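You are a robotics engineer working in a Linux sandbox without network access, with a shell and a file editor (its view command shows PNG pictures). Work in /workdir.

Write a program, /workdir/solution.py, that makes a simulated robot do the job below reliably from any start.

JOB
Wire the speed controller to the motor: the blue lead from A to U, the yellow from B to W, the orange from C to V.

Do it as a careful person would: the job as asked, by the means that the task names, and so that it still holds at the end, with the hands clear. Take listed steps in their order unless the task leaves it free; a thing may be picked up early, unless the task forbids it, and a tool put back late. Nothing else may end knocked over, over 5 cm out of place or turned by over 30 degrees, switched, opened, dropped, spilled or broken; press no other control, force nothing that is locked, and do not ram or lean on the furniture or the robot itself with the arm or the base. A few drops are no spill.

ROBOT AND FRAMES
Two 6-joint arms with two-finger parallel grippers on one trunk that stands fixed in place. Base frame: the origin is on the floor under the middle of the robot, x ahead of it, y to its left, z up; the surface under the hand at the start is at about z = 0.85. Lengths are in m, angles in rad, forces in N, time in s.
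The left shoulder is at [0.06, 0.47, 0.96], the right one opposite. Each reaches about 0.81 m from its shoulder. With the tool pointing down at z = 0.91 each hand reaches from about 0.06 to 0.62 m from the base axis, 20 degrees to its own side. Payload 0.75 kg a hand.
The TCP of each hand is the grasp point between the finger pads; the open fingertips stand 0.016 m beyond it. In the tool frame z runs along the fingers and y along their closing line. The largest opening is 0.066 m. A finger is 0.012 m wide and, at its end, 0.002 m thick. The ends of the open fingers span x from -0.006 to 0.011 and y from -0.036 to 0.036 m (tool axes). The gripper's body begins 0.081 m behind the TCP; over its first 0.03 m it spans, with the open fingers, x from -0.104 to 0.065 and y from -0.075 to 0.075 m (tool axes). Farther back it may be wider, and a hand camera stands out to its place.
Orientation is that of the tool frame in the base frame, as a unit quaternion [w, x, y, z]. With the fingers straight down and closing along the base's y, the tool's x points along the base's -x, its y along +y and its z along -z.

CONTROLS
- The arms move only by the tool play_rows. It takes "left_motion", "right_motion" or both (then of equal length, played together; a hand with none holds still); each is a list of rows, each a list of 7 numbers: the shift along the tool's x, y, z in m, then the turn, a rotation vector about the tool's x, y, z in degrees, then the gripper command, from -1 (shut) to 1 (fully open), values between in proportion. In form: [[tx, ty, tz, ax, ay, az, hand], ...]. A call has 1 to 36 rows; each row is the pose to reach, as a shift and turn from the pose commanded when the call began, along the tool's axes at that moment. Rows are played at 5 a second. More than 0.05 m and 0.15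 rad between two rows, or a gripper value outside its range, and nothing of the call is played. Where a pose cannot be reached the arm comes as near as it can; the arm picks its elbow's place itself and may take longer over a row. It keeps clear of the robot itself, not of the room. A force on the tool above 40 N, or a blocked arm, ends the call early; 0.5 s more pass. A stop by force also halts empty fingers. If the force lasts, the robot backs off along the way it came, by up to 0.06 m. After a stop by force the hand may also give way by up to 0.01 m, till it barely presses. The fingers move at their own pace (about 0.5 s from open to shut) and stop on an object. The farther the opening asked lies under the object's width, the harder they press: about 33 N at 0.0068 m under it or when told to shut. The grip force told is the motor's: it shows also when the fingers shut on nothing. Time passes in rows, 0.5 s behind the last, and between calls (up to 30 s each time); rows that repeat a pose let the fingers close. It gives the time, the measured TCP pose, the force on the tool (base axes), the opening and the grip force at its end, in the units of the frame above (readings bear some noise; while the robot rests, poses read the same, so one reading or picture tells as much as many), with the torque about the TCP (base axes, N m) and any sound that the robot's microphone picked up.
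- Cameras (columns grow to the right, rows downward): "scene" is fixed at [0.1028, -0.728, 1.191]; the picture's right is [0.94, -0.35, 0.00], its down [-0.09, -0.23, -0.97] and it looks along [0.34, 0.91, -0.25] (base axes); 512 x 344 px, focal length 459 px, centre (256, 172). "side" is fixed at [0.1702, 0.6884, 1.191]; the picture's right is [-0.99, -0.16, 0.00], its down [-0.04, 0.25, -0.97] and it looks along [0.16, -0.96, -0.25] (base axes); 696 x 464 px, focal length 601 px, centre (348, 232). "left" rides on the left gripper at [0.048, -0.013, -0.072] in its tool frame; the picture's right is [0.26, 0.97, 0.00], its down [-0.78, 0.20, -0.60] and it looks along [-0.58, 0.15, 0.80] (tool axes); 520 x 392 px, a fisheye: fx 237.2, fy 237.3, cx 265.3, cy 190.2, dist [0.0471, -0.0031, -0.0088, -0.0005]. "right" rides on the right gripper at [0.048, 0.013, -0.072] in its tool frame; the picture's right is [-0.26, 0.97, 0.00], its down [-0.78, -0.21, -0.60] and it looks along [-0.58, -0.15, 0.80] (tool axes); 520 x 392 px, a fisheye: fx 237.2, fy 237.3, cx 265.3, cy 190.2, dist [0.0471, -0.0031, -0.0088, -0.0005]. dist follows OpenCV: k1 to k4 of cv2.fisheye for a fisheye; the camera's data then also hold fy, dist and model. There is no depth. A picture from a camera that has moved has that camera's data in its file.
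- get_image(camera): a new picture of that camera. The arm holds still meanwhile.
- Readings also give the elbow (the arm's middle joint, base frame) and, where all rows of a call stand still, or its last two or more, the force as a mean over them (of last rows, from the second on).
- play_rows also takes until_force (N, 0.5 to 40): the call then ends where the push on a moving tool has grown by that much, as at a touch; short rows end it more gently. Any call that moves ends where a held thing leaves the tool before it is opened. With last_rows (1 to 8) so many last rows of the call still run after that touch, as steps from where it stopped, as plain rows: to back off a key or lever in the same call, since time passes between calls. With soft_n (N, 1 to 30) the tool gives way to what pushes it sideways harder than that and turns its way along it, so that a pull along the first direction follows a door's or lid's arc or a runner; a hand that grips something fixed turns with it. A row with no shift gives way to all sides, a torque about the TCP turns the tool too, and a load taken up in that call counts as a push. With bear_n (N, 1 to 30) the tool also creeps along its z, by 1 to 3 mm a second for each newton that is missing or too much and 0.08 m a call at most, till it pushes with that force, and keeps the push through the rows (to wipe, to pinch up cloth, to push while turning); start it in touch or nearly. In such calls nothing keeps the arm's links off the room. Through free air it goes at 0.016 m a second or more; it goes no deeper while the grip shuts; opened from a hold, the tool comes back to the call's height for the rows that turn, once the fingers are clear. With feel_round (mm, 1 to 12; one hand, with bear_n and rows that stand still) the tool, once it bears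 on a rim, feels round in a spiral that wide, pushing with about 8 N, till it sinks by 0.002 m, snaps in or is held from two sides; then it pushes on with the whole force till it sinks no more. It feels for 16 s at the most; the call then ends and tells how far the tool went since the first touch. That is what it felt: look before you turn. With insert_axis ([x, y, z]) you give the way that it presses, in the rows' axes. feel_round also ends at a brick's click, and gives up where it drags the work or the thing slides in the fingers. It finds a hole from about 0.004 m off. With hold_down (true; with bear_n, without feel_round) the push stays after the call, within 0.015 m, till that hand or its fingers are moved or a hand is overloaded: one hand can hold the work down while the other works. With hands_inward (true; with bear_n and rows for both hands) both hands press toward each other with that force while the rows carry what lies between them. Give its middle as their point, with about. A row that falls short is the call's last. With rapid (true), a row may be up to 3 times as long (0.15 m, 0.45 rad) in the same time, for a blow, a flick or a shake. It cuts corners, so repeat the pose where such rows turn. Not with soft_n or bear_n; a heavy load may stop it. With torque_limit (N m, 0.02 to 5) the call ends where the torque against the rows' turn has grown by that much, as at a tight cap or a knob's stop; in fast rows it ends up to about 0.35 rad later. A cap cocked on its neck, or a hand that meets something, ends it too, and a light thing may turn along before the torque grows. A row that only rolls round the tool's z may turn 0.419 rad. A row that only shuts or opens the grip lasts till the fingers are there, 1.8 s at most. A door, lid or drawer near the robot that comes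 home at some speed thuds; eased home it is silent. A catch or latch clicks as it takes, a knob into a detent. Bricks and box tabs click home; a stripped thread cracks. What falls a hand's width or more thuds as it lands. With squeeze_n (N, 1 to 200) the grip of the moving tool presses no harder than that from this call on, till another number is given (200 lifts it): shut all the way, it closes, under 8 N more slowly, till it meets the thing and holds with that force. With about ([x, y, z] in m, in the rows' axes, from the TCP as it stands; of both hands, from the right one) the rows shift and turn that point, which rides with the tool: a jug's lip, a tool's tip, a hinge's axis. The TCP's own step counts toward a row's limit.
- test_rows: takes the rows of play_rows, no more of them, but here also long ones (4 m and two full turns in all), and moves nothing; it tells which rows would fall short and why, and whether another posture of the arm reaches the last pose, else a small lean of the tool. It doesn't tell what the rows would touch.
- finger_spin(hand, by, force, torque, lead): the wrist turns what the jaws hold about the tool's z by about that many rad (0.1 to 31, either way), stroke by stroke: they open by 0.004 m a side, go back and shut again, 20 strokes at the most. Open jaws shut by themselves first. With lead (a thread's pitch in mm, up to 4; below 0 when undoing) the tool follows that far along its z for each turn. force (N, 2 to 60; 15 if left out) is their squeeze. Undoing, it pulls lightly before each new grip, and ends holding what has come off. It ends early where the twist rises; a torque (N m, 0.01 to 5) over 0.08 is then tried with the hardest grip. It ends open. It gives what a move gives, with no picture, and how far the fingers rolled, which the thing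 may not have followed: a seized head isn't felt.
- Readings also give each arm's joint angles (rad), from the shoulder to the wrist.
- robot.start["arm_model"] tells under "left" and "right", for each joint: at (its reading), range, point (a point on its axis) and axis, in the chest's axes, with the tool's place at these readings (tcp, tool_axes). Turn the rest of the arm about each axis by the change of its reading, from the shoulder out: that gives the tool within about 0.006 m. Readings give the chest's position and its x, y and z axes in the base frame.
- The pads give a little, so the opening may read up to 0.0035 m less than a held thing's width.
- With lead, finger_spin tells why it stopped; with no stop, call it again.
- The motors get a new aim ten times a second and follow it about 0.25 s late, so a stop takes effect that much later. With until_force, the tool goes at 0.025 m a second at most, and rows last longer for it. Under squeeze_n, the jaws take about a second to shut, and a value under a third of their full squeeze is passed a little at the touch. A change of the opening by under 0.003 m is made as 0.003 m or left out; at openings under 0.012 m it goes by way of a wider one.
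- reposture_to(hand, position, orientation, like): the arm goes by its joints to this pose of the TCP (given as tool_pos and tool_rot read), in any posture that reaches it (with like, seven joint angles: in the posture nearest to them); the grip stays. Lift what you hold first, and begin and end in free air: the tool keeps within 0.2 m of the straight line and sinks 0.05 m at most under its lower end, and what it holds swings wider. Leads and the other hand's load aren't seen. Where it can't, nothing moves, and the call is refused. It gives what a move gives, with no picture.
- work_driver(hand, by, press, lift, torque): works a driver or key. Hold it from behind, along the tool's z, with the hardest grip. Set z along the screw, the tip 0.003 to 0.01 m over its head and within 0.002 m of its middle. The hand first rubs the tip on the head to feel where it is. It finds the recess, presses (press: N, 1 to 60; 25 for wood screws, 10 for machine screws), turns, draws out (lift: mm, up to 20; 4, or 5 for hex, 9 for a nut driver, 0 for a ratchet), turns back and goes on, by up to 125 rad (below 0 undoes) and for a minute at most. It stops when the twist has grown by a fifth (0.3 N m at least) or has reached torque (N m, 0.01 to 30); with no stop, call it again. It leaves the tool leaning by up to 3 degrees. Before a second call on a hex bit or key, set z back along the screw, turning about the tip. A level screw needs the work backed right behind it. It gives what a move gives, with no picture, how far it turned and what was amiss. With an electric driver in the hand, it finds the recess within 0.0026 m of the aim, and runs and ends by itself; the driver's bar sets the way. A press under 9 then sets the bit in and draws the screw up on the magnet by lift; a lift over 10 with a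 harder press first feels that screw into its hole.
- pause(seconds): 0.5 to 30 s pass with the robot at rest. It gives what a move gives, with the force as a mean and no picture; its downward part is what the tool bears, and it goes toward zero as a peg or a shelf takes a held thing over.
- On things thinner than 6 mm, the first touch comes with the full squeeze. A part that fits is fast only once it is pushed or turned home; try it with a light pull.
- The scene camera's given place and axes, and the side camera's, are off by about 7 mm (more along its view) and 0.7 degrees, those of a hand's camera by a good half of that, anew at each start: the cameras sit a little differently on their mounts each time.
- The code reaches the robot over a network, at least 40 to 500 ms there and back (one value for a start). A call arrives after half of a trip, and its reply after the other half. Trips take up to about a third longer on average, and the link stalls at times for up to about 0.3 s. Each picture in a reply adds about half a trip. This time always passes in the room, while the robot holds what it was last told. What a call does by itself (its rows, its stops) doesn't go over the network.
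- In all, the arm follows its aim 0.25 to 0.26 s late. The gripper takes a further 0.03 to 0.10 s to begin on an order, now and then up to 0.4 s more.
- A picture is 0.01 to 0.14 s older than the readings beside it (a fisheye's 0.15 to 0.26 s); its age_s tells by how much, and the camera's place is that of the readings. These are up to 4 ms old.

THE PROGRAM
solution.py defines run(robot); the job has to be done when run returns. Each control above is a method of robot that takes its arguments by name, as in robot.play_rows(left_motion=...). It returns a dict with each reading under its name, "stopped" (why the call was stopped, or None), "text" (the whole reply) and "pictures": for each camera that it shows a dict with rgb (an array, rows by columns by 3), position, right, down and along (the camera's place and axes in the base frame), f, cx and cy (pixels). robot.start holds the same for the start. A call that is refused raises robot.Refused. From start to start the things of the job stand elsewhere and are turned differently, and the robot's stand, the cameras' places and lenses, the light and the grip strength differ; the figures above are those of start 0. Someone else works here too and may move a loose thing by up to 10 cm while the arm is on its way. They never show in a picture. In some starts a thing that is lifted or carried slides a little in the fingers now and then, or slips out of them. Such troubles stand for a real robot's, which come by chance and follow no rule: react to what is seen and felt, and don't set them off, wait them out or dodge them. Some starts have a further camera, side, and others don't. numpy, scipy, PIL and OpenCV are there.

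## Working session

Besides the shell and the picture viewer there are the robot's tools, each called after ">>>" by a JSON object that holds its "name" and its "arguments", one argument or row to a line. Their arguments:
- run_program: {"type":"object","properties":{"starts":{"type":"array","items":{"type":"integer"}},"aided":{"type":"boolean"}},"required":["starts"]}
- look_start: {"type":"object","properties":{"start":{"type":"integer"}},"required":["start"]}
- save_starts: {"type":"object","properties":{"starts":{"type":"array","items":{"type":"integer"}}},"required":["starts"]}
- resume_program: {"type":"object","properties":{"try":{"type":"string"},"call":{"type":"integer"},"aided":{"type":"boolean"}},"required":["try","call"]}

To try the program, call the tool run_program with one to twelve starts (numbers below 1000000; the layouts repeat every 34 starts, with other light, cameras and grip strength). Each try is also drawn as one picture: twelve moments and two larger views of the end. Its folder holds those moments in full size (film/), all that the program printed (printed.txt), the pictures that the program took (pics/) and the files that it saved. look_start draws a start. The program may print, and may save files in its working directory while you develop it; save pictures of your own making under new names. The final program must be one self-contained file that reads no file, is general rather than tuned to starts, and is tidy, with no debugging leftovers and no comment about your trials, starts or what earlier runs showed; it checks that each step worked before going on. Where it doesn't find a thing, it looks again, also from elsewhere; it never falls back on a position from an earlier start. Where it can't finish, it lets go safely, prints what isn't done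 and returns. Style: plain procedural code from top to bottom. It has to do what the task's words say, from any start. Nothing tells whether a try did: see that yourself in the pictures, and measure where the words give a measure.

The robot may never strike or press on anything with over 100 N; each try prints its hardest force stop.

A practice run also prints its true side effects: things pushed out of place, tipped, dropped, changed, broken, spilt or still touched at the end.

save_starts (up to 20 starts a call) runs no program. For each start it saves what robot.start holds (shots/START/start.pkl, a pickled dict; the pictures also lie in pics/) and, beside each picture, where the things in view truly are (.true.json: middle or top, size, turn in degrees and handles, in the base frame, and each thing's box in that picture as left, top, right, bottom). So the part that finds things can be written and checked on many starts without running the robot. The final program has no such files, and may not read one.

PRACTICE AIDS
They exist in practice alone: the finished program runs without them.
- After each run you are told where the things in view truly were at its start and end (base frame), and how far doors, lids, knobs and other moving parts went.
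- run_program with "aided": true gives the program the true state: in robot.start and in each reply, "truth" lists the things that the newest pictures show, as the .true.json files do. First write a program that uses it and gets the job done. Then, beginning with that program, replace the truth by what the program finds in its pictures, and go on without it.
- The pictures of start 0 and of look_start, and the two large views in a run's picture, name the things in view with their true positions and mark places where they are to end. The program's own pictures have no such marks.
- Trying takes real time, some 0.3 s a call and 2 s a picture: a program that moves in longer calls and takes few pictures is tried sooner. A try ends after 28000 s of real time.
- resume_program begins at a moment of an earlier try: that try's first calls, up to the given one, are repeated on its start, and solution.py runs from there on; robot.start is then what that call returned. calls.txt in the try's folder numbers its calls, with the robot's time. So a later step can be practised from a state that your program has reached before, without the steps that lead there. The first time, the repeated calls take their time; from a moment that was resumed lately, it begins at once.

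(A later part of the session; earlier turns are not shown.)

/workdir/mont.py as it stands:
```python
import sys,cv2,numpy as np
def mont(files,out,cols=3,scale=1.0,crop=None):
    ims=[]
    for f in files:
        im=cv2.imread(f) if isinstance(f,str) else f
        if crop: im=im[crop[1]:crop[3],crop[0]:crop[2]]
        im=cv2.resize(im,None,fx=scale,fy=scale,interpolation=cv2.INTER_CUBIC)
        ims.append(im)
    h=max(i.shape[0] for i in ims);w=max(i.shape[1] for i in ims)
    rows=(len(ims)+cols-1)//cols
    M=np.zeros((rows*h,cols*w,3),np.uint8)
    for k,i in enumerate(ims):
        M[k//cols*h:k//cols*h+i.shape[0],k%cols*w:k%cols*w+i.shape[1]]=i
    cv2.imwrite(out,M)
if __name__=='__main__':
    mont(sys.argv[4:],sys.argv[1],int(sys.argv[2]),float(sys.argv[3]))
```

```bash
cd /workdir && cat src/g_planning.py src/h_handling.py src/i_wiring.py
```

```text
# ------------------------------------------------------------------ choosing grips and places

GRIP_BEHIND, PICK_OPENING, FINGERTIP = 0.014, 0.026, np.array([0.0005, 0, 0.0205])
STAND_MIDDLE, STAND_HALF = np.array([0.031, 0, 0.03]), np.array([0.033, 0.155, 0.037])
TILTS = (0.26, 0.44)

# Where no cord may lie when a plug is taken, in its frame: under the fingers, and across its body and pin.
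FINGER_ROOM = np.array([(x, side * y, -0.003) for x in np.arange(-0.021, -0.006, 0.003)
                        for y in (0.0115, 0.0145) for side in (-1, 1)])
PLUG_ROOM = np.array([(x, 0, 0.004) for x in np.arange(-0.021, 0.015, 0.003)])


def level(pose):
    return frame(pose[:3, 3], turn(heading(pose) * Z))


def inserter(cell, name):
    return cell["arms"][name in "UVW"]


def grip_on(tilt, roll=0.0):
    """The tool in the frame of a lying plug, with the fingertips down on the bench."""
    depth = (TIP_BACK[0] * np.sin(tilt) + TIP_BACK[2] * np.cos(tilt) - 0.006) / np.cos(tilt)
    return frame(-GRIP_BEHIND * X, hand_axes(0, tilt, roll)) @ frame(-depth * Z)


def in_socket(cell, name, gap):
    """A plug's pose in line with a socket, with its shoulder this far from the face."""
    return stand_pose(cell) @ frame(SOCKETS[name] - gap * X)


def at_socket(cell, name, gap, held, roll):
    return in_socket(cell, name, gap) @ frame(rotation=turn(roll * X)) @ inverse(held)


def on_top(cell, spot, height):
    """The tool pose with the shut fingertips this high over a spot (y, yaw, tilt, roll) on the stand."""
    return stand_pose(cell) @ frame((0.011, spot[0], TOP + height), hand_axes(*spot[1:])) @ frame(-FINGERTIP)


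def room_at_stand(cell, tool, spheres=HAND_SPHERES):
    centres = carry(inverse(stand_pose(cell)) @ tool, spheres[:, :3])
    return (np.linalg.norm(np.maximum(np.abs(centres - STAND_MIDDLE) - STAND_HALF, 0), axis=1) - spheres[:, 3]).min()


def reaches(cell, arm, tool, margin):
    """Whether the arm reaches this pose and the one from which it comes down on it."""
    return all(joints_for(cell, arm, shifted(tool, height * Z), margin=margin) is not None for height in (0.065, 0))


def choose_grip(cell, arm, plug, tilts):
    """The (tilt, roll) at which this arm can take a lying plug, or None."""
    for roll, tilt in product((0, 0.17, -0.17, 0.33, -0.33), tilts):
        tool = level(plug) @ grip_on(tilt, roll)
        if room_at_stand(cell, tool) > 0.002 and reaches(cell, arm, tool, 0.7):
            return tilt, roll
    return None


def plan_insertion(cell, name):
    """The grip's tilt, the roll at the socket and the spot where the other hand holds the stand, or None."""
    arm = inserter(cell, name)
    helper, side = other_arm(cell, arm), arm["side"]
    beside = any(0 < side * (SOCKETS[other][1] - SOCKETS[name][1]) < 0.04 for other in cell["plugged"])
    pushes, holds = [], []
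    for tilt, roll in product(TILTS, (0.1, 0.22, 0.35) if beside else (0.1, 0.22, 0.35, 0.5)):
        tools = [shifted(at_socket(cell, name, gap, inverse(grip_on(tilt)), -side * roll), height * Z)
                 for gap, height in ((0, 0), (0.04, 0.025))]
        joints = [joints_for(cell, arm, tool) for tool in tools]
        if all(q is not None for q in joints):
            spheres = [np.concatenate(part) for part in zip(*[hand_spheres(cell, arm, q) for q in joints])]
            pushes.append((0.06 * (tilt - TILTS[0]) + 0.015 * roll, tilt, -side * roll, spheres))
    for y, yaw, tilt, roll in product((0.04, -0.04, -0.085), (0, 0.45, 0.87, 1.3), (0.26, 0.44, 0.6), (0, 0.26, 0.5)):
        spot = (side * y, side * yaw, tilt, side * roll)
        joints = [joints_for(cell, helper, on_top(cell, spot, height)) for height in (0, 0.05)]
        if all(q is not None for q in joints) and room_at_stand(cell, on_top(cell, spot, 0), HAND_SPHERES[3:]) > 0.008:
            holds.append((0.15 * (0.04 - y) + 0.01 * (tilt + roll), spot, hand_spheres(cell, helper, joints[0])))
    plans = [(push_cost + hold_cost - min(gap, 0.025), (tilt, roll, spot))
             for (push_cost, tilt, roll, pushing), (hold_cost, spot, holding) in product(pushes, holds)
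             for gap in [gap_between(pushing, holding)] if gap > 0.008]
    return min(plans)[1] if plans else None


def crowding(views, colours, poses, points):
    """How surely a lead of these colours lies at the points, for each pose; a view that shows them free decides."""
    least = np.ones((len(poses), len(points)))
    for view in views:
        clear = 1 - np.maximum.reduce([view[colour] for colour in colours])
        least = np.minimum(least, 1 - patch_values(view, clear, inverse(view["eye"]) @ poses, points))
    return least


def is_free(views, colour, plug):
    """Whether the fingers can take this plug without catching a cord."""
    others, nearest = [other for other in LEADS if other != colour], min(views, key=lambda view: apart(view["eye"], plug))
    own = patch_values(nearest, nearest[colour], inverse(nearest["eye"]) @ plug[None], FINGER_ROOM)
    return max(own.max(), crowding(views, others, plug[None], np.vstack([FINGER_ROOM, PLUG_ROOM])).max()) < 0.45


def choose_place(cell, views, colour, name, plug, partner, arm, grip):
    """A free place where arm can lay a plug for the socket's own hand, within the cord's span of its partner."""
    grid = np.meshgrid(np.arange(-0.155, -0.06, 0.01), np.arange(-0.22, 0.22, 0.01), np.arange(-0.6, 0.61, 0.3))
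    grid = np.stack(grid, -1).reshape(-1, 3)
    poses, taker = stand_pose(cell) @ frames(np.insert(grid, [2, 2, 2], [RADIUS, 0, 0], 1)), inserter(cell, name)
    around = np.array([(x, y, 0) for x in np.arange(-0.03, 0.022, 0.003) for y in np.arange(-0.03, 0.031, 0.003)])
    weights = np.exp(-(around[:, 1] / 0.02) ** 2)
    cost = 8 * crowding(views, [other for other in LEADS if other != colour], poses, around) @ weights / weights.sum()
    cost += 0.03 * np.abs(grid[:, 2]) + 0.3 * np.linalg.norm(poses[:, :2, 3] - plug[:2, 3], axis=1)
    other_name = LEADS[colour].replace(name, "")
    cost += 10 * np.maximum(0.04 - taker["side"] * (grid[:, 1] - SOCKETS[other_name][1]), 0)
    if partner is not None:
        too_far = np.maximum(np.linalg.norm(poses[:, :2, 3] - partner[:2, 3], axis=1) - SPAN, 0)
        cost += too_far * (20 if other_name in cell["plugged"] else 2)
    for margin in (1.6, 1.0):
        for k in np.argsort(cost + 10 * (taker["side"] * poses[:, 1, 3] < -0.15))[:500]:
            taking = poses[k] @ grip_on(TILTS[0], -0.17 * taker["side"])
            if reaches(cell, arm, poses[k] @ grip_on(*grip), 0.7) and reaches(cell, taker, taking, margin):
                return poses[k]
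    return None


# ------------------------------------------------------------------ handling

HELD = variances(0.002, 0.0005, 0.0015, 1e-4, 0.05, 0.02)
FORCES = (19, 25, 28)
SEATED = variances(0.004, 0.0005, 0.0005, 1e-4, 0.04, 0.04)


def refind_plug(view, colour, guess, spread):
    """A lying plug's pose near where it is thought to be, or None."""
    score = lambda x, smooth: plug_scores(view, colour, guess @ frames(x))
    x, best = search(score, variances(spread, spread, 1e-4, 1e-4, 1e-4, 20 * spread), (1500, 500, 300))
    pose, _, share = fit_plug([view], colour, shifted(nudged(guess, x), (BENCH + RADIUS - guess[2, 3]) * Z / 2), LYING)
    return pose if best > 0.5 and share > 0.55 else None


def see_held(cell, arm, colour, held, view):
    """The held plug's pose in the tool frame as this view shows it, or None if it isn't held well."""
    if not 0.0085 < arm["opening"] < 0.0135:
        return None
    tool = tool_pose(cell, arm)
    pose, _, share = fit_plug([view], colour, tool @ held, HELD)
    return inverse(tool) @ pose if share > 0.4 else None


def close_on(cell, arm, plug):
    """Shuts the fingers, which centre the plug and turn it into line; gives its pose in the tool frame."""
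    held = inverse(tool_pose(cell, arm)) @ plug
    set_opening(cell, arm, 0)
    along = unit(held[:3, 0] * (1, 0, 1))
    return frame(held[:3, 3] * (1, 0, 1), np.array([along, Y, np.cross(along, Y)]).T)


def pick(cell, arm, colour, plug, grip):
    """Takes a lying plug by its body and lifts it; gives its pose in the tool frame, or None."""
    grasp = lambda height: shifted(level(plug) @ grip_on(*grip), height * Z)
    stand_aside(cell, other_arm(cell, arm))
    arm["asked"] = PICK_OPENING
    for height, spread in ((0.065, 0.012), (0.016, 0.004)):
        if not move(cell, arm, grasp(height)):
            return None
        plug = refind_plug(look(cell, arm), colour, plug, spread)
        if plug is None:
            return None
    for _ in range(4):
        move(cell, arm, grasp(0.008), grasp(min(0, BENCH + RADIUS - plug[2, 3]) - 0.003), pace=0.008, free=False)
        plug = refind_plug(look(cell, arm), colour, plug, 0.003)
        if plug is None:
            return None
        miss = offset(level(plug), tool_pose(cell, arm) @ inverse(grip_on(*grip)))
        if abs(miss[0]) < 0.0022 and abs(miss[1]) < 0.004 and abs(miss[5]) < 0.12:
            held = close_on(cell, arm, plug)
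            move(cell, arm, shifted(tool_pose(cell, arm), 0.05 * Z), pace=0.015)
            return see_held(cell, arm, colour, held, look(cell, arm))
        move(cell, arm, shifted(tool_pose(cell, arm), 0.008 * Z), pace=0.008, free=False)
    return None


def carry_to(cell, arm, held, goal):
    """Carries the held plug to a tool pose, round the stand's end if it was lying beside it."""
    stand, tool = stand_pose(cell), tool_pose(cell, arm)
    too_far_in = carry(inverse(stand) @ tool @ held, PIN * X)[0] + 0.02
    return move(cell, arm, *[shifted(tool, -(too_far_in + 0.02) * stand[:3, 0])] * int(too_far_in > 0.01), goal, pace=0.02)


def let_go(cell, arm, opening=0.021):
    set_opening(cell, arm, opening)
    tool = tool_pose(cell, arm)
    move(cell, arm, shifted(tool, 0.025 * Z - 0.025 * tool[:3, 2]), pace=0.015, free=False)


def put_down(cell, arm):
    """Ends a try that went wrong: whatever the fingers still hold is set on the bench before they open."""
    if arm["asked"] == 0 and arm["opening"] > 0.002:
        stand, tool = stand_pose(cell), tool_pose(cell, arm)
        x, y, _ = carry(inverse(stand), tool[:3, 3])
        tool = shifted(tool, -max(0, x + 0.06) * (abs(y) < 0.19) * stand[:3, 0])
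        lowest = min(carry(tool, finger_points(TIP_BACK, side, arm["opening"]))[2] for side in (-1, 1))
        move(cell, arm, tool, shifted(tool, (BENCH + 0.002 - lowest) * Z), pace=0.01, free=False)
    let_go(cell, arm)


def lay(cell, arm, held, place, grip):
    tool = place @ grip_on(*grip)
    if carry_to(cell, arm, held, shifted(tool, 0.04 * Z)) and move(cell, arm, shifted(tool, -0.001 * Z), pace=0.01, free=False):
        let_go(cell, arm)
    else:
        put_down(cell, arm)


def press_stand(cell, helper, spot):
    """Holds the stand down with the other hand's fingertips; tells whether they bear on it."""
    helper["asked"] = 0
    if np.linalg.norm(tool_pose(cell, helper)[:3, 3] - on_top(cell, spot, 0)[:3, 3]) > 0.03:
        back = -0.07 * on_top(cell, spot, 0)[:3, 2]
        if not move(cell, helper, shifted(on_top(cell, spot, 0.04), back), pace=BRISK) or not move(cell, helper, on_top(cell, spot, 0.025)):
            return False
        look(cell, helper)
    move(cell, helper, on_top(cell, spot, 0.012), on_top(cell, spot, -0.002), pace=0.01, free=False)
    lean(cell, helper, tool_pose(cell, helper), stand_pose(cell)[:3, :3] @ (-3, 0, -24))
    unsettle_stand(cell, 0.0005, 0.004)
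    return helper["load"][2] > 15


def release_stand(cell, helper, spot):
    if np.linalg.norm(tool_pose(cell, helper)[:3, 3] - on_top(cell, spot, 0)[:3, 3]) < 0.05:
        if helper["load"][2] > 10:
            lean(cell, helper, tool_pose(cell, helper), np.zeros(3))
        tool = tool_pose(cell, helper)
        move(cell, helper, shifted(tool, 0.04 * Z - 0.05 * tool[:3, 2]), free=False)


def look_at_stand(cell, arm):
    """A look in which the stand has to show, even if it has been shifted a little."""
    view = look(cell, arm)
    for shift in (0.005, 0.02):
        if not view["registered"]:
            unsettle_stand(cell, shift, 5 * shift)
            view["registered"] = register(cell, arm, view)
    return view


def pin_offset(cell, arm, name, held):
    """Where the held pin's tip is from the socket's mouth, in the stand's axes."""
    return carry(inverse(in_socket(cell, name, 0)) @ tool_pose(cell, arm) @ held, PIN * X)


def push_home(cell, arm, colour, name, held, roll, spot):
    """Pushes the held plug into its socket against the other hand; gives whether it snapped in, and its pose in the tool."""
    helper, goal = other_arm(cell, arm), lambda gap: at_socket(cell, name, gap, held, roll)
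    for force in FORCES:
        if not press_stand(cell, helper, spot):
            return False, held
        for _ in range(3 * int(pin_offset(cell, arm, name, held)[0] < 0.003)):
            move(cell, arm, goal(PIN + 0.013), goal(PIN + 0.004), pace=0.008)
            view = look_at_stand(cell, arm)
            held = see_held(cell, arm, colour, held, view)
            if held is None or not view["registered"]:
                return False, held
            if np.linalg.norm(pin_offset(cell, arm, name, held)[1:]) < 0.0022:
                break
        cell["heard"] = ""
        feel_in(cell, arm, stand_pose(cell)[:3, 0], force)
        unsettle_stand(cell, 0.001, 0.008)
        view = look_at_stand(cell, arm)
        held = see_held(cell, arm, colour, held, view)
        if held is None or not view["registered"]:
            return "snap" in cell["heard"], held
        tip = pin_offset(cell, arm, name, held)
        if "snap" in cell["heard"] and tip[0] > PIN - 0.005 and np.linalg.norm(tip[1:]) < 0.006:
            return True, held
    return False, held


def insert(cell, arm, colour, name, held, roll, spot):
    """Takes the held plug to its socket and seats it; tells whether that worked. The hands end empty."""
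    seated = False
    if carry_to(cell, arm, held, shifted(at_socket(cell, name, 0.045, held, roll), 0.03 * Z)):
        view = look_at_stand(cell, arm)
        held = see_held(cell, arm, colour, held, view)
        if view["registered"] and held is not None:
            move(cell, arm, at_socket(cell, name, 0.036, held, roll), pace=0.015)
            seated, held = push_home(cell, arm, colour, name, held, roll, spot)
    if seated:
        let_go(cell, arm)
    else:
        put_down(cell, arm)
    release_stand(cell, other_arm(cell, arm), spot)
    return seated


# ------------------------------------------------------------------ wiring

def survey_view(cell, arm):
    return stand_pose(cell) @ frame((-0.095, arm["side"] * 0.115, 0.25), hand_axes(0, 0, -arm["side"] * 0.17))


def survey(cell):
    """Both hands look down on the bench before the stand; gives their views, or None if the stand isn't found."""
    for _ in range(2):
        unsettle_stand(cell, 0.001, 0.005)
        arms = sorted(cell["arms"], key=lambda arm: arm["side"] * (tool_pose(cell, arm)[1, 3] - stand_pose(cell)[1, 3]))
        views = [look_from(cell, arm, survey_view(cell, arm)) for arm in arms]
        if all(view["registered"] for view in views):
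            return views
        if not find_stand(cell):
            break
    return None


def loose_plugs(cell, views, colour):
    """The lead's plugs that lie on the bench, from left to right."""
    found, to_stand = [], inverse(stand_pose(cell))
    for view in views:
        pixel = lambda pose: project(view, carry(inverse(view["eye"]) @ pose, -BODY / 2 * X))
        seated = [pixel(in_socket(cell, name, 0)) for name in cell["plugged"]]
        for plug, quality in lying_plugs(view, colour):
            x, y, _ = carry(to_stand, plug[:3, 3])
            on_bench = -0.28 < x < (0.005 if abs(y) < 0.15 else 0.18) and -0.36 < y < 0.45
            if on_bench and all(np.linalg.norm(pixel(plug) - other) > 8 for other in seated):
                found.append((quality, plug))
    plugs = []
    for _, plug in sorted(found, key=lambda item: -item[0]):
        if all(np.linalg.norm(carry(plug, -BODY / 2 * X) - carry(other, -BODY / 2 * X)) > 0.011 for other in plugs):
            plugs.append(plug)
    count = sum(name not in cell["plugged"] for name in LEADS[colour])
    return sorted(plugs[:count], key=lambda plug: -(to_stand @ plug)[1, 3])


def relay(cell, views, colour, name, plug, partner):
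    """Lays a plug where the hand that serves its socket can take it; tells whether either hand could try."""
    for arm in (other_arm(cell, inserter(cell, name)), inserter(cell, name)):
        grip = choose_grip(cell, arm, plug, TILTS + (0.05,))
        place = grip and choose_place(cell, views, colour, name, plug, partner, arm, grip)
        if place is not None:
            held = pick(cell, arm, colour, plug, grip)
            if held is None:
                put_down(cell, arm)
            else:
                lay(cell, arm, held, place, grip)
            return True
    return False


def plug_in(cell, colour, name, plug, plan, grip):
    arm = inserter(cell, name)
    held = pick(cell, arm, colour, plug, grip)
    if held is None:
        put_down(cell, arm)
    elif insert(cell, arm, colour, name, held, *plan[1:]):
        cell["plugged"][name] = colour


def upset(cell, name, partner):
    """How far a plug that goes to this socket would drag its loose partner along or pass it by."""
    socket = in_socket(cell, name, 0.02)
    passing = 0.02 + inserter(cell, name)["side"] * (inverse(socket) @ partner)[1, 3]
    return max(apart(socket, partner) - SPAN, 3 * passing)


def next_step(cell, views, colour):
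    """Does the next thing that this lead needs; tells whether there was anything that could be tried."""
    names, plugs = [name for name in LEADS[colour] if name not in cell["plugged"]], loose_plugs(cell, views, colour)
    if len(plugs) == 1:
        names = [min(names, key=lambda name: apart(in_socket(cell, name, 0), plugs[0]))]
    ends = {name: in_socket(cell, name, 0) for name in cell["plugged"]} | dict(zip(names, plugs))
    ready, misplaced, covered = [], [], []
    for name, plug in zip(names, plugs):
        plan, partner = plan_insertion(cell, name), ends.get(LEADS[colour].replace(name, ""))
        grip = plan and choose_grip(cell, inserter(cell, name), plug, plan[:1])
        if not is_free(views, colour, plug):
            covered.append((name, plug, partner))
        elif grip:
            ready.append((upset(cell, name, partner) if len(plugs) == 2 else 0, name, plug, plan, grip))
        elif plan:
            misplaced.append((name, plug, partner))
    if len(ready) == 2 and min(ready)[0] > 0.03:
        name = max(names, key=lambda name: apart(in_socket(cell, name, 0), ends[name]))
        misplaced.append((name, ends[name], ends[LEADS[colour].replace(name, "")]))
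    if any(relay(cell, views, colour, *end) for end in misplaced):
        return True
    if ready:
        plug_in(cell, colour, *min(ready)[1:])
        return True
    return False


def wire(cell, colour):
    for _ in range(6):
        if all(name in cell["plugged"] for name in LEADS[colour]):
            return
        views = survey(cell)
        if views is None or not next_step(cell, views, colour):
            return


def run(robot):
    cell = new_cell(robot)
    if all(calibrate_camera(cell, arm) for arm in cell["arms"]) and find_stand(cell):
        for arm in cell["arms"]:
            stand_aside(cell, other_arm(cell, arm))
            look_from(cell, arm, close_view(cell, arm))
        for colour in LEADS:
            wire(cell, colour)
    for arm in cell["arms"]:
        stand_aside(cell, arm)
    missing = [f"{colour} in {name}" for colour, names in LEADS.items() for name in names if name not in cell["plugged"]]
    print("Not done: " + ", ".join(missing) if missing else "All three leads are plugged in.")
```

```bash
cd /workdir && cat rec.py show.py dev_solution.py build.py ed.py t8.py && ls runs runs/012* && cat lay.py
```

```text
"""dev harness: records calls, looks and notes"""
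import pickle,time,traceback,sys,numpy as np
import sol
np.set_printoptions(linewidth=220,precision=1,suppress=True)
D=dict(calls=[],looks=[],notes=[],npic=0,cells=[])
OUT=open('trace.txt','w')
class Rec:
    def __init__(s,robot): s.r=robot; s.start=robot.start; s.Refused=robot.Refused; D['start']={k:v for k,v in robot.start.items()}
    def __getattr__(s,n):
        f=getattr(s.r,n)
        def g(**k):
            r=f(**k); keep={a:b for a,b in r.items() if a!='pictures'}
            if n=='get_image': D['npic']+=1; D['truth']=r.get('truth')
            elif 'time' in r: D['time']=r['time']
            D['calls'].append((n,k,keep))
            if 'feel_round' in k: say('      feel',k['bear_n'],[v for a,v in r.items() if 'first touch' in a],[v for a,v in r.items() if 'mean force' in a],r.get('heard'),(r.get('stopped') or 'NOT STOPPED')[28:90])
            elif r.get('stopped') or r.get('heard') or 'out of reach' in r.get('text',''): say('   !!',n,r.get('stopped'),r.get('heard'),[l for l in r['text'].split('\n') if 'reach' in l or 'short' in l][:2])
            return r
        return g
def say(*a): print(f"[{len(D['calls'])} p{D['npic']-1} {D.get('time',0):.0f}s]",*a,file=OUT,flush=True)
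def wrap(name,after=None,before=None):
    if not hasattr(sol,name): return
    f=getattr(sol,name)
    def g(*a,**k):
        if before: before(*a,**k)
        r=f(*a,**k)
        if after: after(r,*a,**k)
        return r
    setattr(sol,name,g)
C={}
def rel(p):
    if p is None: return None
    T=sol.inverse(sol.stand_pose(C['cell']))@p
    return f"({T[0,3]*1000:.0f},{T[1,3]*1000:.0f},{T[2,3]*1000:.0f} {np.degrees(sol.heading(T)):.0f}d)"
def on_look(v,cell,arm,*a,**k):
    C['cell']=cell
    D['looks'].append(dict(pic=D['npic']-1,call=len(D['calls']),hand=arm['hand'],eye=v['eye'].copy(),stand=sol.stand_pose(cell),reg=v['registered'],share=v.get('share'),possible=v.get('possible'),
        mount=arm['mount'].copy(),gains=arm['gains'].copy(),opening=arm['opening'],q=arm['q'].copy(),state=cell['state'].copy(),cov=cell['covariance'].copy(),truth=D.get('truth'),plugged=dict(cell['plugged']),fits=[],by=sys._getframe(2).f_code.co_name))
    v['index']=len(D['looks'])-1
def on_register(r,cell,arm,v):
    if not r and v['possible']>25: say('      not registered',arm['hand'],round(float(v['share']),2),v['possible'])
def on_fit(r,views,colour,*a,**k):
    C['share']=r[2]
    for v in views:
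        if 'index' in v: D['looks'][v['index']]['fits'].append((colour,r[0],r[2]))
def on_play(r,cell,arm,aims,**k):
    D['notes'].append(dict(call=len(D['calls']),hand=arm['hand'],q=arm['q'].copy(),aim=arm['aim'].copy(),lags=arm['lags'].copy(),tool=sol.tool_pose(cell,arm),stopped=r))
def keep_cell(cell,views,colour):
    import copy
    D['cells'].append((len(D['calls']),colour,[v.get('index') for v in views],copy.deepcopy({k:v for k,v in cell.items() if k!='robot'})))
def fmt(g): return None if g is None else tuple(round(float(v),2) if np.isscalar(v) else fmt(v) for v in g)
wrap('look',on_look); wrap('fit_plug',on_fit); wrap('play',on_play); wrap('register',on_register)
wrap('next_step',lambda r,*a: r or say('NOTHING TO TRY'),keep_cell)
wrap('calibrate_camera',lambda r,c,a: say('camera',a['hand'],r,a['gains']*100))
wrap('find_stand',lambda r,c: say('find_stand',r,c['state'][:3]*1000))
wrap('loose_plugs',lambda r,c,v,col: say('SURVEY',col,*map(rel,r),'stand',c['state'][:3]*1000))
wrap('is_free',lambda r,v,col,p: r or say('  covered',rel(p)))
wrap('plan_insertion',lambda r,c,n: r or say('  no plan',n))
wrap('pick',lambda r,c,a,col,p,g: say('    picked',None if r is None else sol.offset(sol.inverse(sol.grip_on(*g)),r)*1000,a['opening']),lambda c,a,col,p,g: say('  pick',a['hand'],rel(p),fmt(g)))
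wrap('refind_plug',lambda r,v,col,g,s: r is not None or say('      refind failed',s,round(float(C['share']),2)))
wrap('see_held',lambda r,c,a,col,h,v: (r is not None and np.abs(sol.offset(h,r)*[1,1,1,.03,.03,.03]).max()<0.002) or say('      held',None if r is None else sol.offset(h,r)*1000,round(float(C['share']),2),a['opening']))
wrap('lay',None,lambda c,a,h,p,g: say('  lay',rel(p)))
wrap('insert',lambda r,*a: say('    seated',r),lambda c,a,col,n,h,roll,spot: say('  insert',n,round(roll,2),fmt(spot)))
wrap('press_stand',lambda r,c,a,s: say('      press',r,a['load'][:3],sol.carry(sol.inverse(sol.stand_pose(c))@sol.tool_pose(c,a),sol.FINGERTIP)*1000))
wrap('pin_offset',lambda r,c,a,n,h: r[0]<-0.012 or say('      tip',r*1000))
wrap('move',lambda r,c,a,*g,**k: r or say('      move failed',a['hand'],rel(g[-1]),sys._getframe(2).f_code.co_name))
wrap('draw_out',lambda r,*a: say('  draw_out',r))
wrap('seat_gap',lambda r,c,v,col,n: say('    gap',n,None if r is None else round(r*1000,1)))
def truth(name,near=None):
    t=[t for t in D.get('truth') or [] if t['name']==name]
    if not t: return None
    return min(t,key=lambda t:0 if near is None else np.linalg.norm(np.array(t['centre'])-near))
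def main(robot,f):
    t=time.time(); c=time.process_time()
    try: f(Rec(robot))
    except Exception: traceback.print_exc(file=OUT); print('CRASH')
    say('real',round(time.time()-t),'cpu',round(time.process_time()-c))
    pickle.dump(D,open('log.pkl','wb')); OUT.close()
"""show.py RUN p1 p2 ... [-c cols] [-s scale] [-z x0,y0,x1,y1] [-f]: program pictures by index, with fits drawn"""
import sys,glob,json,pickle,numpy as np,cv2,sol
from mont import mont
def files(run): return [f for f in sorted(glob.glob(f'runs/{run}/pics/*.png')) if not f.split('/')[-1].startswith('000_')]
def load(run):
    return pickle.load(open(f'runs/{run}/log.pkl','rb'))
def view_of(run,D,p,F=None):
    f=(F or files(run))[p]; L=[l for l in D['looks'] if l['pic']==p][0]
    pic=dict(D['start']['pictures'][L['hand']]); pic['rgb']=cv2.imread(f)[...,::-1].copy()
    v=sol.prepare(pic,L['gains']); v['opening']=L['opening']; v['eye']=L['eye']; v['hidden']=sol.hand_mask(v,L['mount'],L['opening']); v['L']=L; v['registered']=L['reg']
    return v
def draw(im,v,T,P,c,s):
    for u in sol.project(v,sol.carry(sol.inverse(v['eye'])@T,P)):
        if np.abs(u).max()<3000: cv2.circle(im,(int(((u[0]+.5)*s-.5)*8),int(((u[1]+.5)*s-.5)*8)),9,c,-1,cv2.LINE_AA,3)
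if __name__=='__main__':
    a=sys.argv[1:]; opt=lambda k,d:(a.pop(a.index(k)+1),a.remove(k))[0] if k in a else d
    cols=int(opt('-c',2)); s=float(opt('-s',1.3)); z=opt('-z',None); fits='-f' in a
    if fits: a.remove('-f')
    run=a[0]; D=load(run); F=files(run); ims=[]
    for p in map(int,a[1:]):
        im=cv2.resize(cv2.imread(F[p]),None,fx=s,fy=s,interpolation=cv2.INTER_CUBIC)
        if fits and any(l['pic']==p for l in D['looks']):
            v=view_of(run,D,p,F); L=v['L']
            for a_,b_,_,_ in sol.STAND_EDGES: draw(im,v,L['stand'],sol.between(a_,b_,8),(0,255,0),s)
            for col,pose,share in L['fits']:
                if share>0.3: draw(im,v,pose,sol.plug_outline(sol.carry(sol.inverse(pose),v['eye'][:3,3]))[0],(255,0,255),s)
        if z: x0,y0,x1,y1=[int(float(t)*s) for t in z.split(',')]; im=im[y0:y1,x0:x1].copy()
        cv2.putText(im,str(p),(4,18),0,0.6,(0,255,255),2); ims.append(im)
    mont(ims,'v/a.png',cols)
import sys
sys.path.insert(0,'/workdir')
import rec, sol
def run(robot): rec.main(robot,sol.run)
import glob
src=''.join(open(f).read() for f in sorted(glob.glob('/workdir/src/*.py')))
open('/workdir/sol.py','w').write(src.rstrip()+'\n')
def sub(f,a,b,count=1):
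    p='/workdir/src/'+f+'.py'; s=open(p).read()
    assert a in s,(f,a)
    open(p,'w').write(s.replace(a,b) if count==0 else s.replace(a,b,count))
def fun(f,name,new):
    """replace top-level function name by new text ('' deletes)"""
    import re
    p='/workdir/src/'+f+'.py'; s=open(p).read()
    a=s.index('def '+name+'('); m=re.search(r'\n\n\n(?=\S)',s[a:]); b=a+m.end() if m else len(s)
    open(p,'w').write(s[:a]+(new.strip('\n')+'\n\n\n' if new.strip() else '')+s[b:])
import sys,numpy as np,sol,show
from sol import *
np.set_printoptions(linewidth=200,precision=1,suppress=True)
for run in sys.argv[1:]:
    D=show.load(run)
    for L in D['looks']:
        if L['by']!='look_at_stand' or not L['fits'] or not L['truth']: continue
        col,pose,share=L['fits'][-1]; p=inverse(L['stand'])@pose; tip=carry(p,PIN*X)
        if tip[0]<-0.012: continue
        name=min(SOCKETS,key=lambda n:abs(SOCKETS[n][1]-tip[1]))
        st=[t for t in L['truth'] if t['name']=='motor test stand']; pl=[t for t in L['truth'] if t['name']==col+' plug']
        if not st or not pl: continue
        st=st[0]; t=min(pl,key=lambda t:np.linalg.norm(t['centre']-pose[:3,3]))
        S=frame(np.array(st['centre'])*[1,1,0]+[0,0,0.85],turn(np.radians(st['yaw']+90)*Z))@frame(-0.032*X)
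        ax=turn(np.radians(t['yaw']+90)*Z)@turn(-np.radians(t['tilt']-90)*Y)@X
        tt=carry(inverse(S),np.array(t['centre'])+0.0243*ax)
        nxt=D['calls'][L['call']]
        print(run[4:],L['pic'],L['hand'][0],name,'est',(tip-SOCKETS[name])*1000,'true',(tt-SOCKETS[name])*1000,'pitch',round(np.degrees(p[2,0])),t['tilt']-90,'yaw',round(np.degrees(p[1,0])),t['yaw']-st['yaw'],'sh %.2f %.2f %d'%(share,L['share'],L['possible']),'FEEL' if 'feel_round' in nxt[1] else '')
runs:
003_start0
004_start0
005_start0
006_start0
006_start12
006_start7
007_start0
008_start7
009_start0
010_start0
011_start0
011_start7
012_start0
012_start7

runs/012_start0:
calls.txt
film
film.png
log.pkl
pics
printed.txt
solution.py
trace.txt

runs/012_start7:
calls.txt
film
film.png
log.pkl
pics
printed.txt
solution.py
trace.txt
import json,glob,pickle,numpy as np
L={}
for s in range(34):
    T={}
    for f in glob.glob(f'shots/{s}/pics/*.true.json'):
        for t in json.load(open(f))['things']:
            T[(t['name'],tuple(t['centre']))]=t
    L[s]=list(T.values())
pickle.dump(L,open('lay.pkl','wb'))
for s in L:
    st=[t for t in L[s] if t['name']=='motor test stand'][0]; c=np.array(st['centre'])-[0.032,0,0]
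    o=f"{s:2d} face {c[0]:.3f} {c[1]:+.3f} |"
    for col in ['blue','orange','yellow']:
        P=sorted([t for t in L[s] if t['name']==col+' plug'],key=lambda t:t['centre'][1])
        o+=' '+col[0]+' '+' '.join(f"({(t['centre'][0]-c[0])*1000:4.0f},{(t['centre'][1]-c[1])*1000:4.0f})" for t in P)+f" {P[0]['yaw']+90:3.0f}"
    b=[t for t in L[s] if t['name']=='servo test board']
    if b: o+=f" | board ({(b[0]['centre'][0]-c[0])*1000:4.0f},{(b[0]['centre'][1]-c[1])*1000:4.0f}) {b[0]['yaw']+90:.0f}"
    print(o)
print(b)
```

View /workdir/start0/pics/000_scene.png

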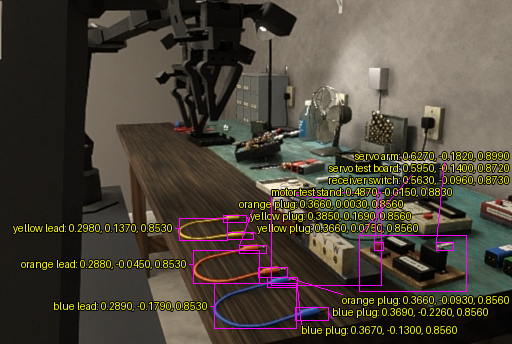

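View /workdir/runs/012_start0/film.png

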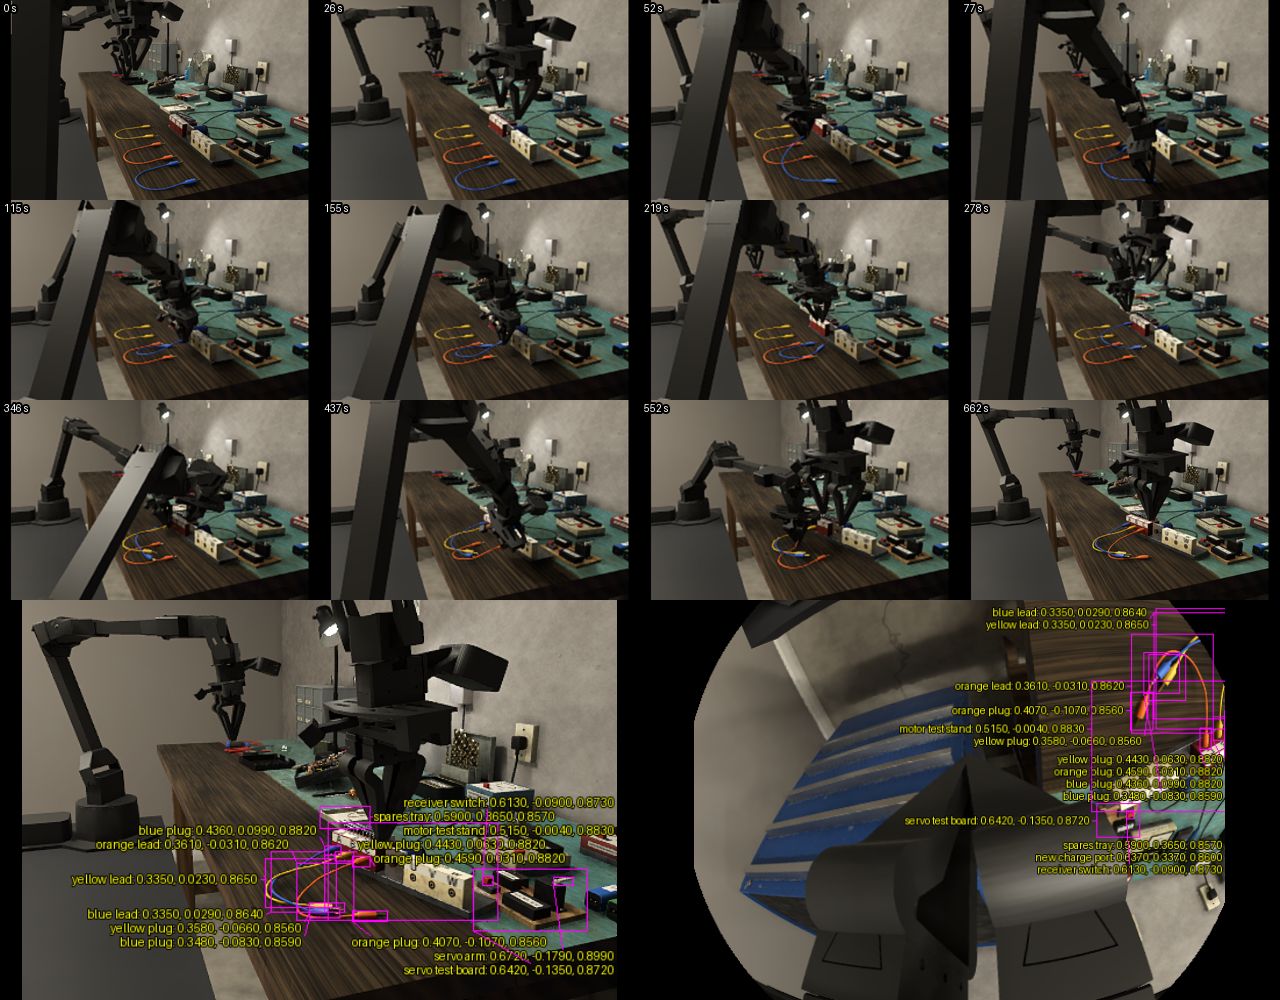

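```bash
cd /workdir && python3 t8.py 012_start0 012_start7 011_start0 011_start7 | cut -c1-170
```

```text
start0 22 r U est [-7.1  0.9 -2. ] true [-8.7  1.  -0.6] pitch 0 1 yaw 0 0.0 sh 0.71 0.92 37 
start0 23 r U est [-2.9  0.6  0.4] true [-5.7  0.   2.8] pitch 1 2 yaw 0 0.0 sh 0.65 0.89 37 FEEL
start0 24 r U est [ 0.8  7.6 -0.1] true [-0.8  7.7  2.3] pitch 0 3 yaw 4 4.0 sh 0.75 0.91 44 
start0 25 r U est [-1.   2.2 11.5] true [-2.8  2.4 14.7] pitch 0 4 yaw 0 1.0 sh 0.60 1.00 67 
start0 26 r U est [-1.9  2.1  9.8] true [-3.7  2.  12.3] pitch 0 3 yaw 0 0.0 sh 0.62 0.97 63 
start0 27 r U est [-1.7 -0.6  5. ] true [-3.8  1.   7.7] pitch 2 4 yaw -1 0.0 sh 0.65 0.80 46 FEEL
start0 28 r U est [0.7 5.4 7.1] true [-0.8  6.4 12.1] pitch 5 17 yaw 0 1.0 sh 0.81 0.93 41 
start0 29 r U est [-3.6  0.7  2.9] true [-5.2  1.4  7.1] pitch 4 12 yaw -1 1.0 sh 0.98 0.75 36 
start0 30 r U est [-4.9  0.7  2.7] true [-5.9  0.4  5.4] pitch 1 8 yaw 1 1.0 sh 0.85 0.81 36 
start0 31 r U est [-5.1  1.6  1.5] true [-4.9  1.4  4. ] pitch 1 7 yaw 0 1.0 sh 0.85 0.76 33 FEEL
start0 32 r U est [29.4  9.7  7.3] true [ 1.  13.1 32.4] pitch 4 53 yaw -4 -4.0 sh 0.58 0.13 87 
start0 46 l A est [-5.5 -0.8  0.3] true [-6.4 -1.3  2.4] pitch 0 1 yaw 0 0.0 sh 0.98 1.00 45 FEEL
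start0 47 l A est [13.1  0.5 -1.7] true [12.7 -0.7  0. ] pitch 0 0 yaw 1 0.0 sh 1.00 0.98 52 
start0 48 l A est [15.5  0.5 -1.3] true [15.7  0.1  0. ] pitch 0 0 yaw 0 0.0 sh 1.00 0.98 51 
start0 66 l B est [-5.4 -1.4  1.4] true [-6.  -1.   3.6] pitch -1 -1 yaw 1 1.0 sh 1.00 0.99 69 FEEL
start0 67 l B est [  0.3 -15.3   4.1] true [ -0.9 -14.8   5.7] pitch -3 -3 yaw -1 0.0 sh 1.00 1.03 64 
start0 68 l B est [-3.9  1.2  1.5] true [-4.7  1.5  3. ] pitch 0 0 yaw 0 0.0 sh 1.00 0.99 71 FEEL
start0 69 l B est [11.1 -0.  -2.2] true [11.1 -0.2  0.4] pitch -1 1 yaw 1 1.0 sh 1.00 0.98 64 
start0 70 l B est [13.6 -0.2 -1.9] true [12.2 -0.6  0.4] pitch -1 1 yaw -1 -2.0 sh 1.00 0.93 73 
start0 81 r V est [-6.2  0.5 -1.3] true [-10.2  -1.5   0.8] pitch 1 2 yaw 0 0.0 sh 0.58 0.86 114 FEEL
start0 82 r V est [21.4  5.6 -5.2] true [15.1 -0.2  0. ] pitch 0 0 yaw 2 0.0 sh 0.67 0.88 110 
start0 83 r V est [23.   7.  -6.7] true [14.1 -0.1  0. ] pitch 1 0 yaw 2 0.0 sh 0.65 0.92 111 
start0 84 r V est [79.7  5.5 -1.1] true [14.  -0.8 -0.4] pitch 9 -1 yaw 10 -2.0 sh 0.62 0.06 84 
start0 115 l C est [-4.7  1.7 -1.1] true [-7.1  2.5  0. ] pitch 3 0 yaw 0 0.0 sh 0.79 0.88 42 FEEL
start0 116 l C est [18.2  0.2 -1.3] true [14.7  1.3  0. ] pitch 5 0 yaw 0 0.0 sh 0.85 0.69 45 
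start7 64 l B est [-5.4 -1.4 -0.8] true [-6.7 -1.   0. ] pitch -1 0 yaw 0 0.0 sh 0.94 0.98 83 FEEL
start7 65 l B est [14.8 -0.7 -1.5] true [14.3  0.   0. ] pitch -3 0 yaw -1 0.0 sh 0.92 1.02 86 
start7 77 l C est [-3.8 -2.7  2.2] true [-4.7 -3.   3.8] pitch 1 2 yaw 1 0.0 sh 0.96 0.89 45 
start7 78 l C est [-3.  -0.8  1.2] true [-3.7 -1.   2.4] pitch 0 1 yaw 0 0.0 sh 0.96 0.93 42 FEEL
start7 79 l C est [11.  -0.2 -2.1] true [10.3  0.   0. ] pitch -1 0 yaw 1 0.0 sh 1.00 0.82 44 
start7 80 l C est [20.3 -1.4 -1.8] true [14.4  0.7  0. ] pitch -2 0 yaw 0 1.0 sh 1.00 0.49 49 
start7 89 r V est [-5.2  2.8  2.1] true [-8.2  2.3  4. ] pitch 1 0 yaw 0 1.0 sh 0.54 0.79 91 
start7 90 r V est [-3.9 -0.1  1.6] true [-7.2 -1.1  2.6] pitch 0 -1 yaw 0 0.0 sh 0.56 0.83 93 FEEL
start7 91 r V est [1.6 9.1 2.6] true [-1.4  6.8  4.7] pitch -1 -3 yaw 4 2.0 sh 0.52 0.76 78 
start7 92 r V est [-4.9  0.2  0.1] true [-8.2 -1.6  1.2] pitch 1 -2 yaw 0 -1.0 sh 0.56 0.85 88 FEEL
start7 93 r V est [1.4 9.6 3.3] true [-1.4  7.8  4.3] pitch -1 -4 yaw 3 2.0 sh 0.52 0.73 78 
start7 94 r V est [-4.4  0.8  0.8] true [-8.2 -1.6  1.7] pitch 0 -3 yaw 0 -1.0 sh 0.60 0.81 89 FEEL
start7 95 r V est [ 9.2  3.5 -4.8] true [ 5.7  0.1 -0.7] pitch -5 -4 yaw 3 0.0 sh 0.52 0.74 81 
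start7 104 r V est [-4.1  0.8 -1.2] true [-9.7 -2.8  3. ] pitch 1 0 yaw 0 -1.0 sh 0.56 0.79 102 FEEL
start7 105 r V est [3.  9.3 3.1] true [-1.   6.8  4.6] pitch 3 -1 yaw 2 2.0 sh 0.54 0.83 93 
start7 106 r V est [ 2.1 17.   6.5] true [-1.3 14.1  8.7] pitch 0 -3 yaw 6 5.0 sh 0.52 0.73 79 
start7 107 r V est [-2.2  2.9  0.1] true [-6.8 -0.7  2.7] pitch 0 -3 yaw 1 -1.0 sh 0.50 0.86 100 
start7 108 r V est [-3.9 -0.5  1.4] true [-8.7 -3.2  2.7] pitch 1 -3 yaw -1 -2.0 sh 0.54 0.87 100 FEEL
start7 109 r V est [11.1  3.6 -2.4] true [ 7.3 -0.8 -0.3] pitch -1 -3 yaw 2 0.0 sh 0.50 0.75 92 
start0 76 l B est [-6.3 -0.5 -0.7] true [-6.7  0.   1.4] pitch -1 1 yaw 0 0.0 sh 1.00 0.98 81 FEEL
start0 77 l B est [10.3 -0.4 -1.8] true [10.3  0.   0.4] pitch -2 1 yaw 0 0.0 sh 1.00 1.00 84 
start0 78 l B est [14.2  0.1 -1.5] true [12.8  0.1  0.4] pitch -1 1 yaw 2 2.0 sh 1.00 1.01 82 
start7 82 l B est [-5.3 -2.2  1. ] true [-6.7 -2.   1.4] pitch 1 1 yaw 1 0.0 sh 0.83 1.04 83 
start7 83 l B est [-4.1 -0.4  0.3] true [-5.7 -0.4  1.4] pitch 0 1 yaw 0 -1.0 sh 0.85 1.01 83 FEEL
start7 84 l B est [11.  -0.4 -1.7] true [10.3  0.6  0. ] pitch -2 0 yaw -2 -1.0 sh 0.67 1.00 86 
start7 85 l B est [13.9 -0.5 -1.4] true [14.3 -0.4  0. ] pitch -3 0 yaw -1 -1.0 sh 0.98 0.96 84 
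```

```bash
cd /workdir && python3 show.py 012_start0 23 46 68 81 115 82 -c 3 -s 2.4 -z 150,90,380,300 -f
```

```text
(no output)
```

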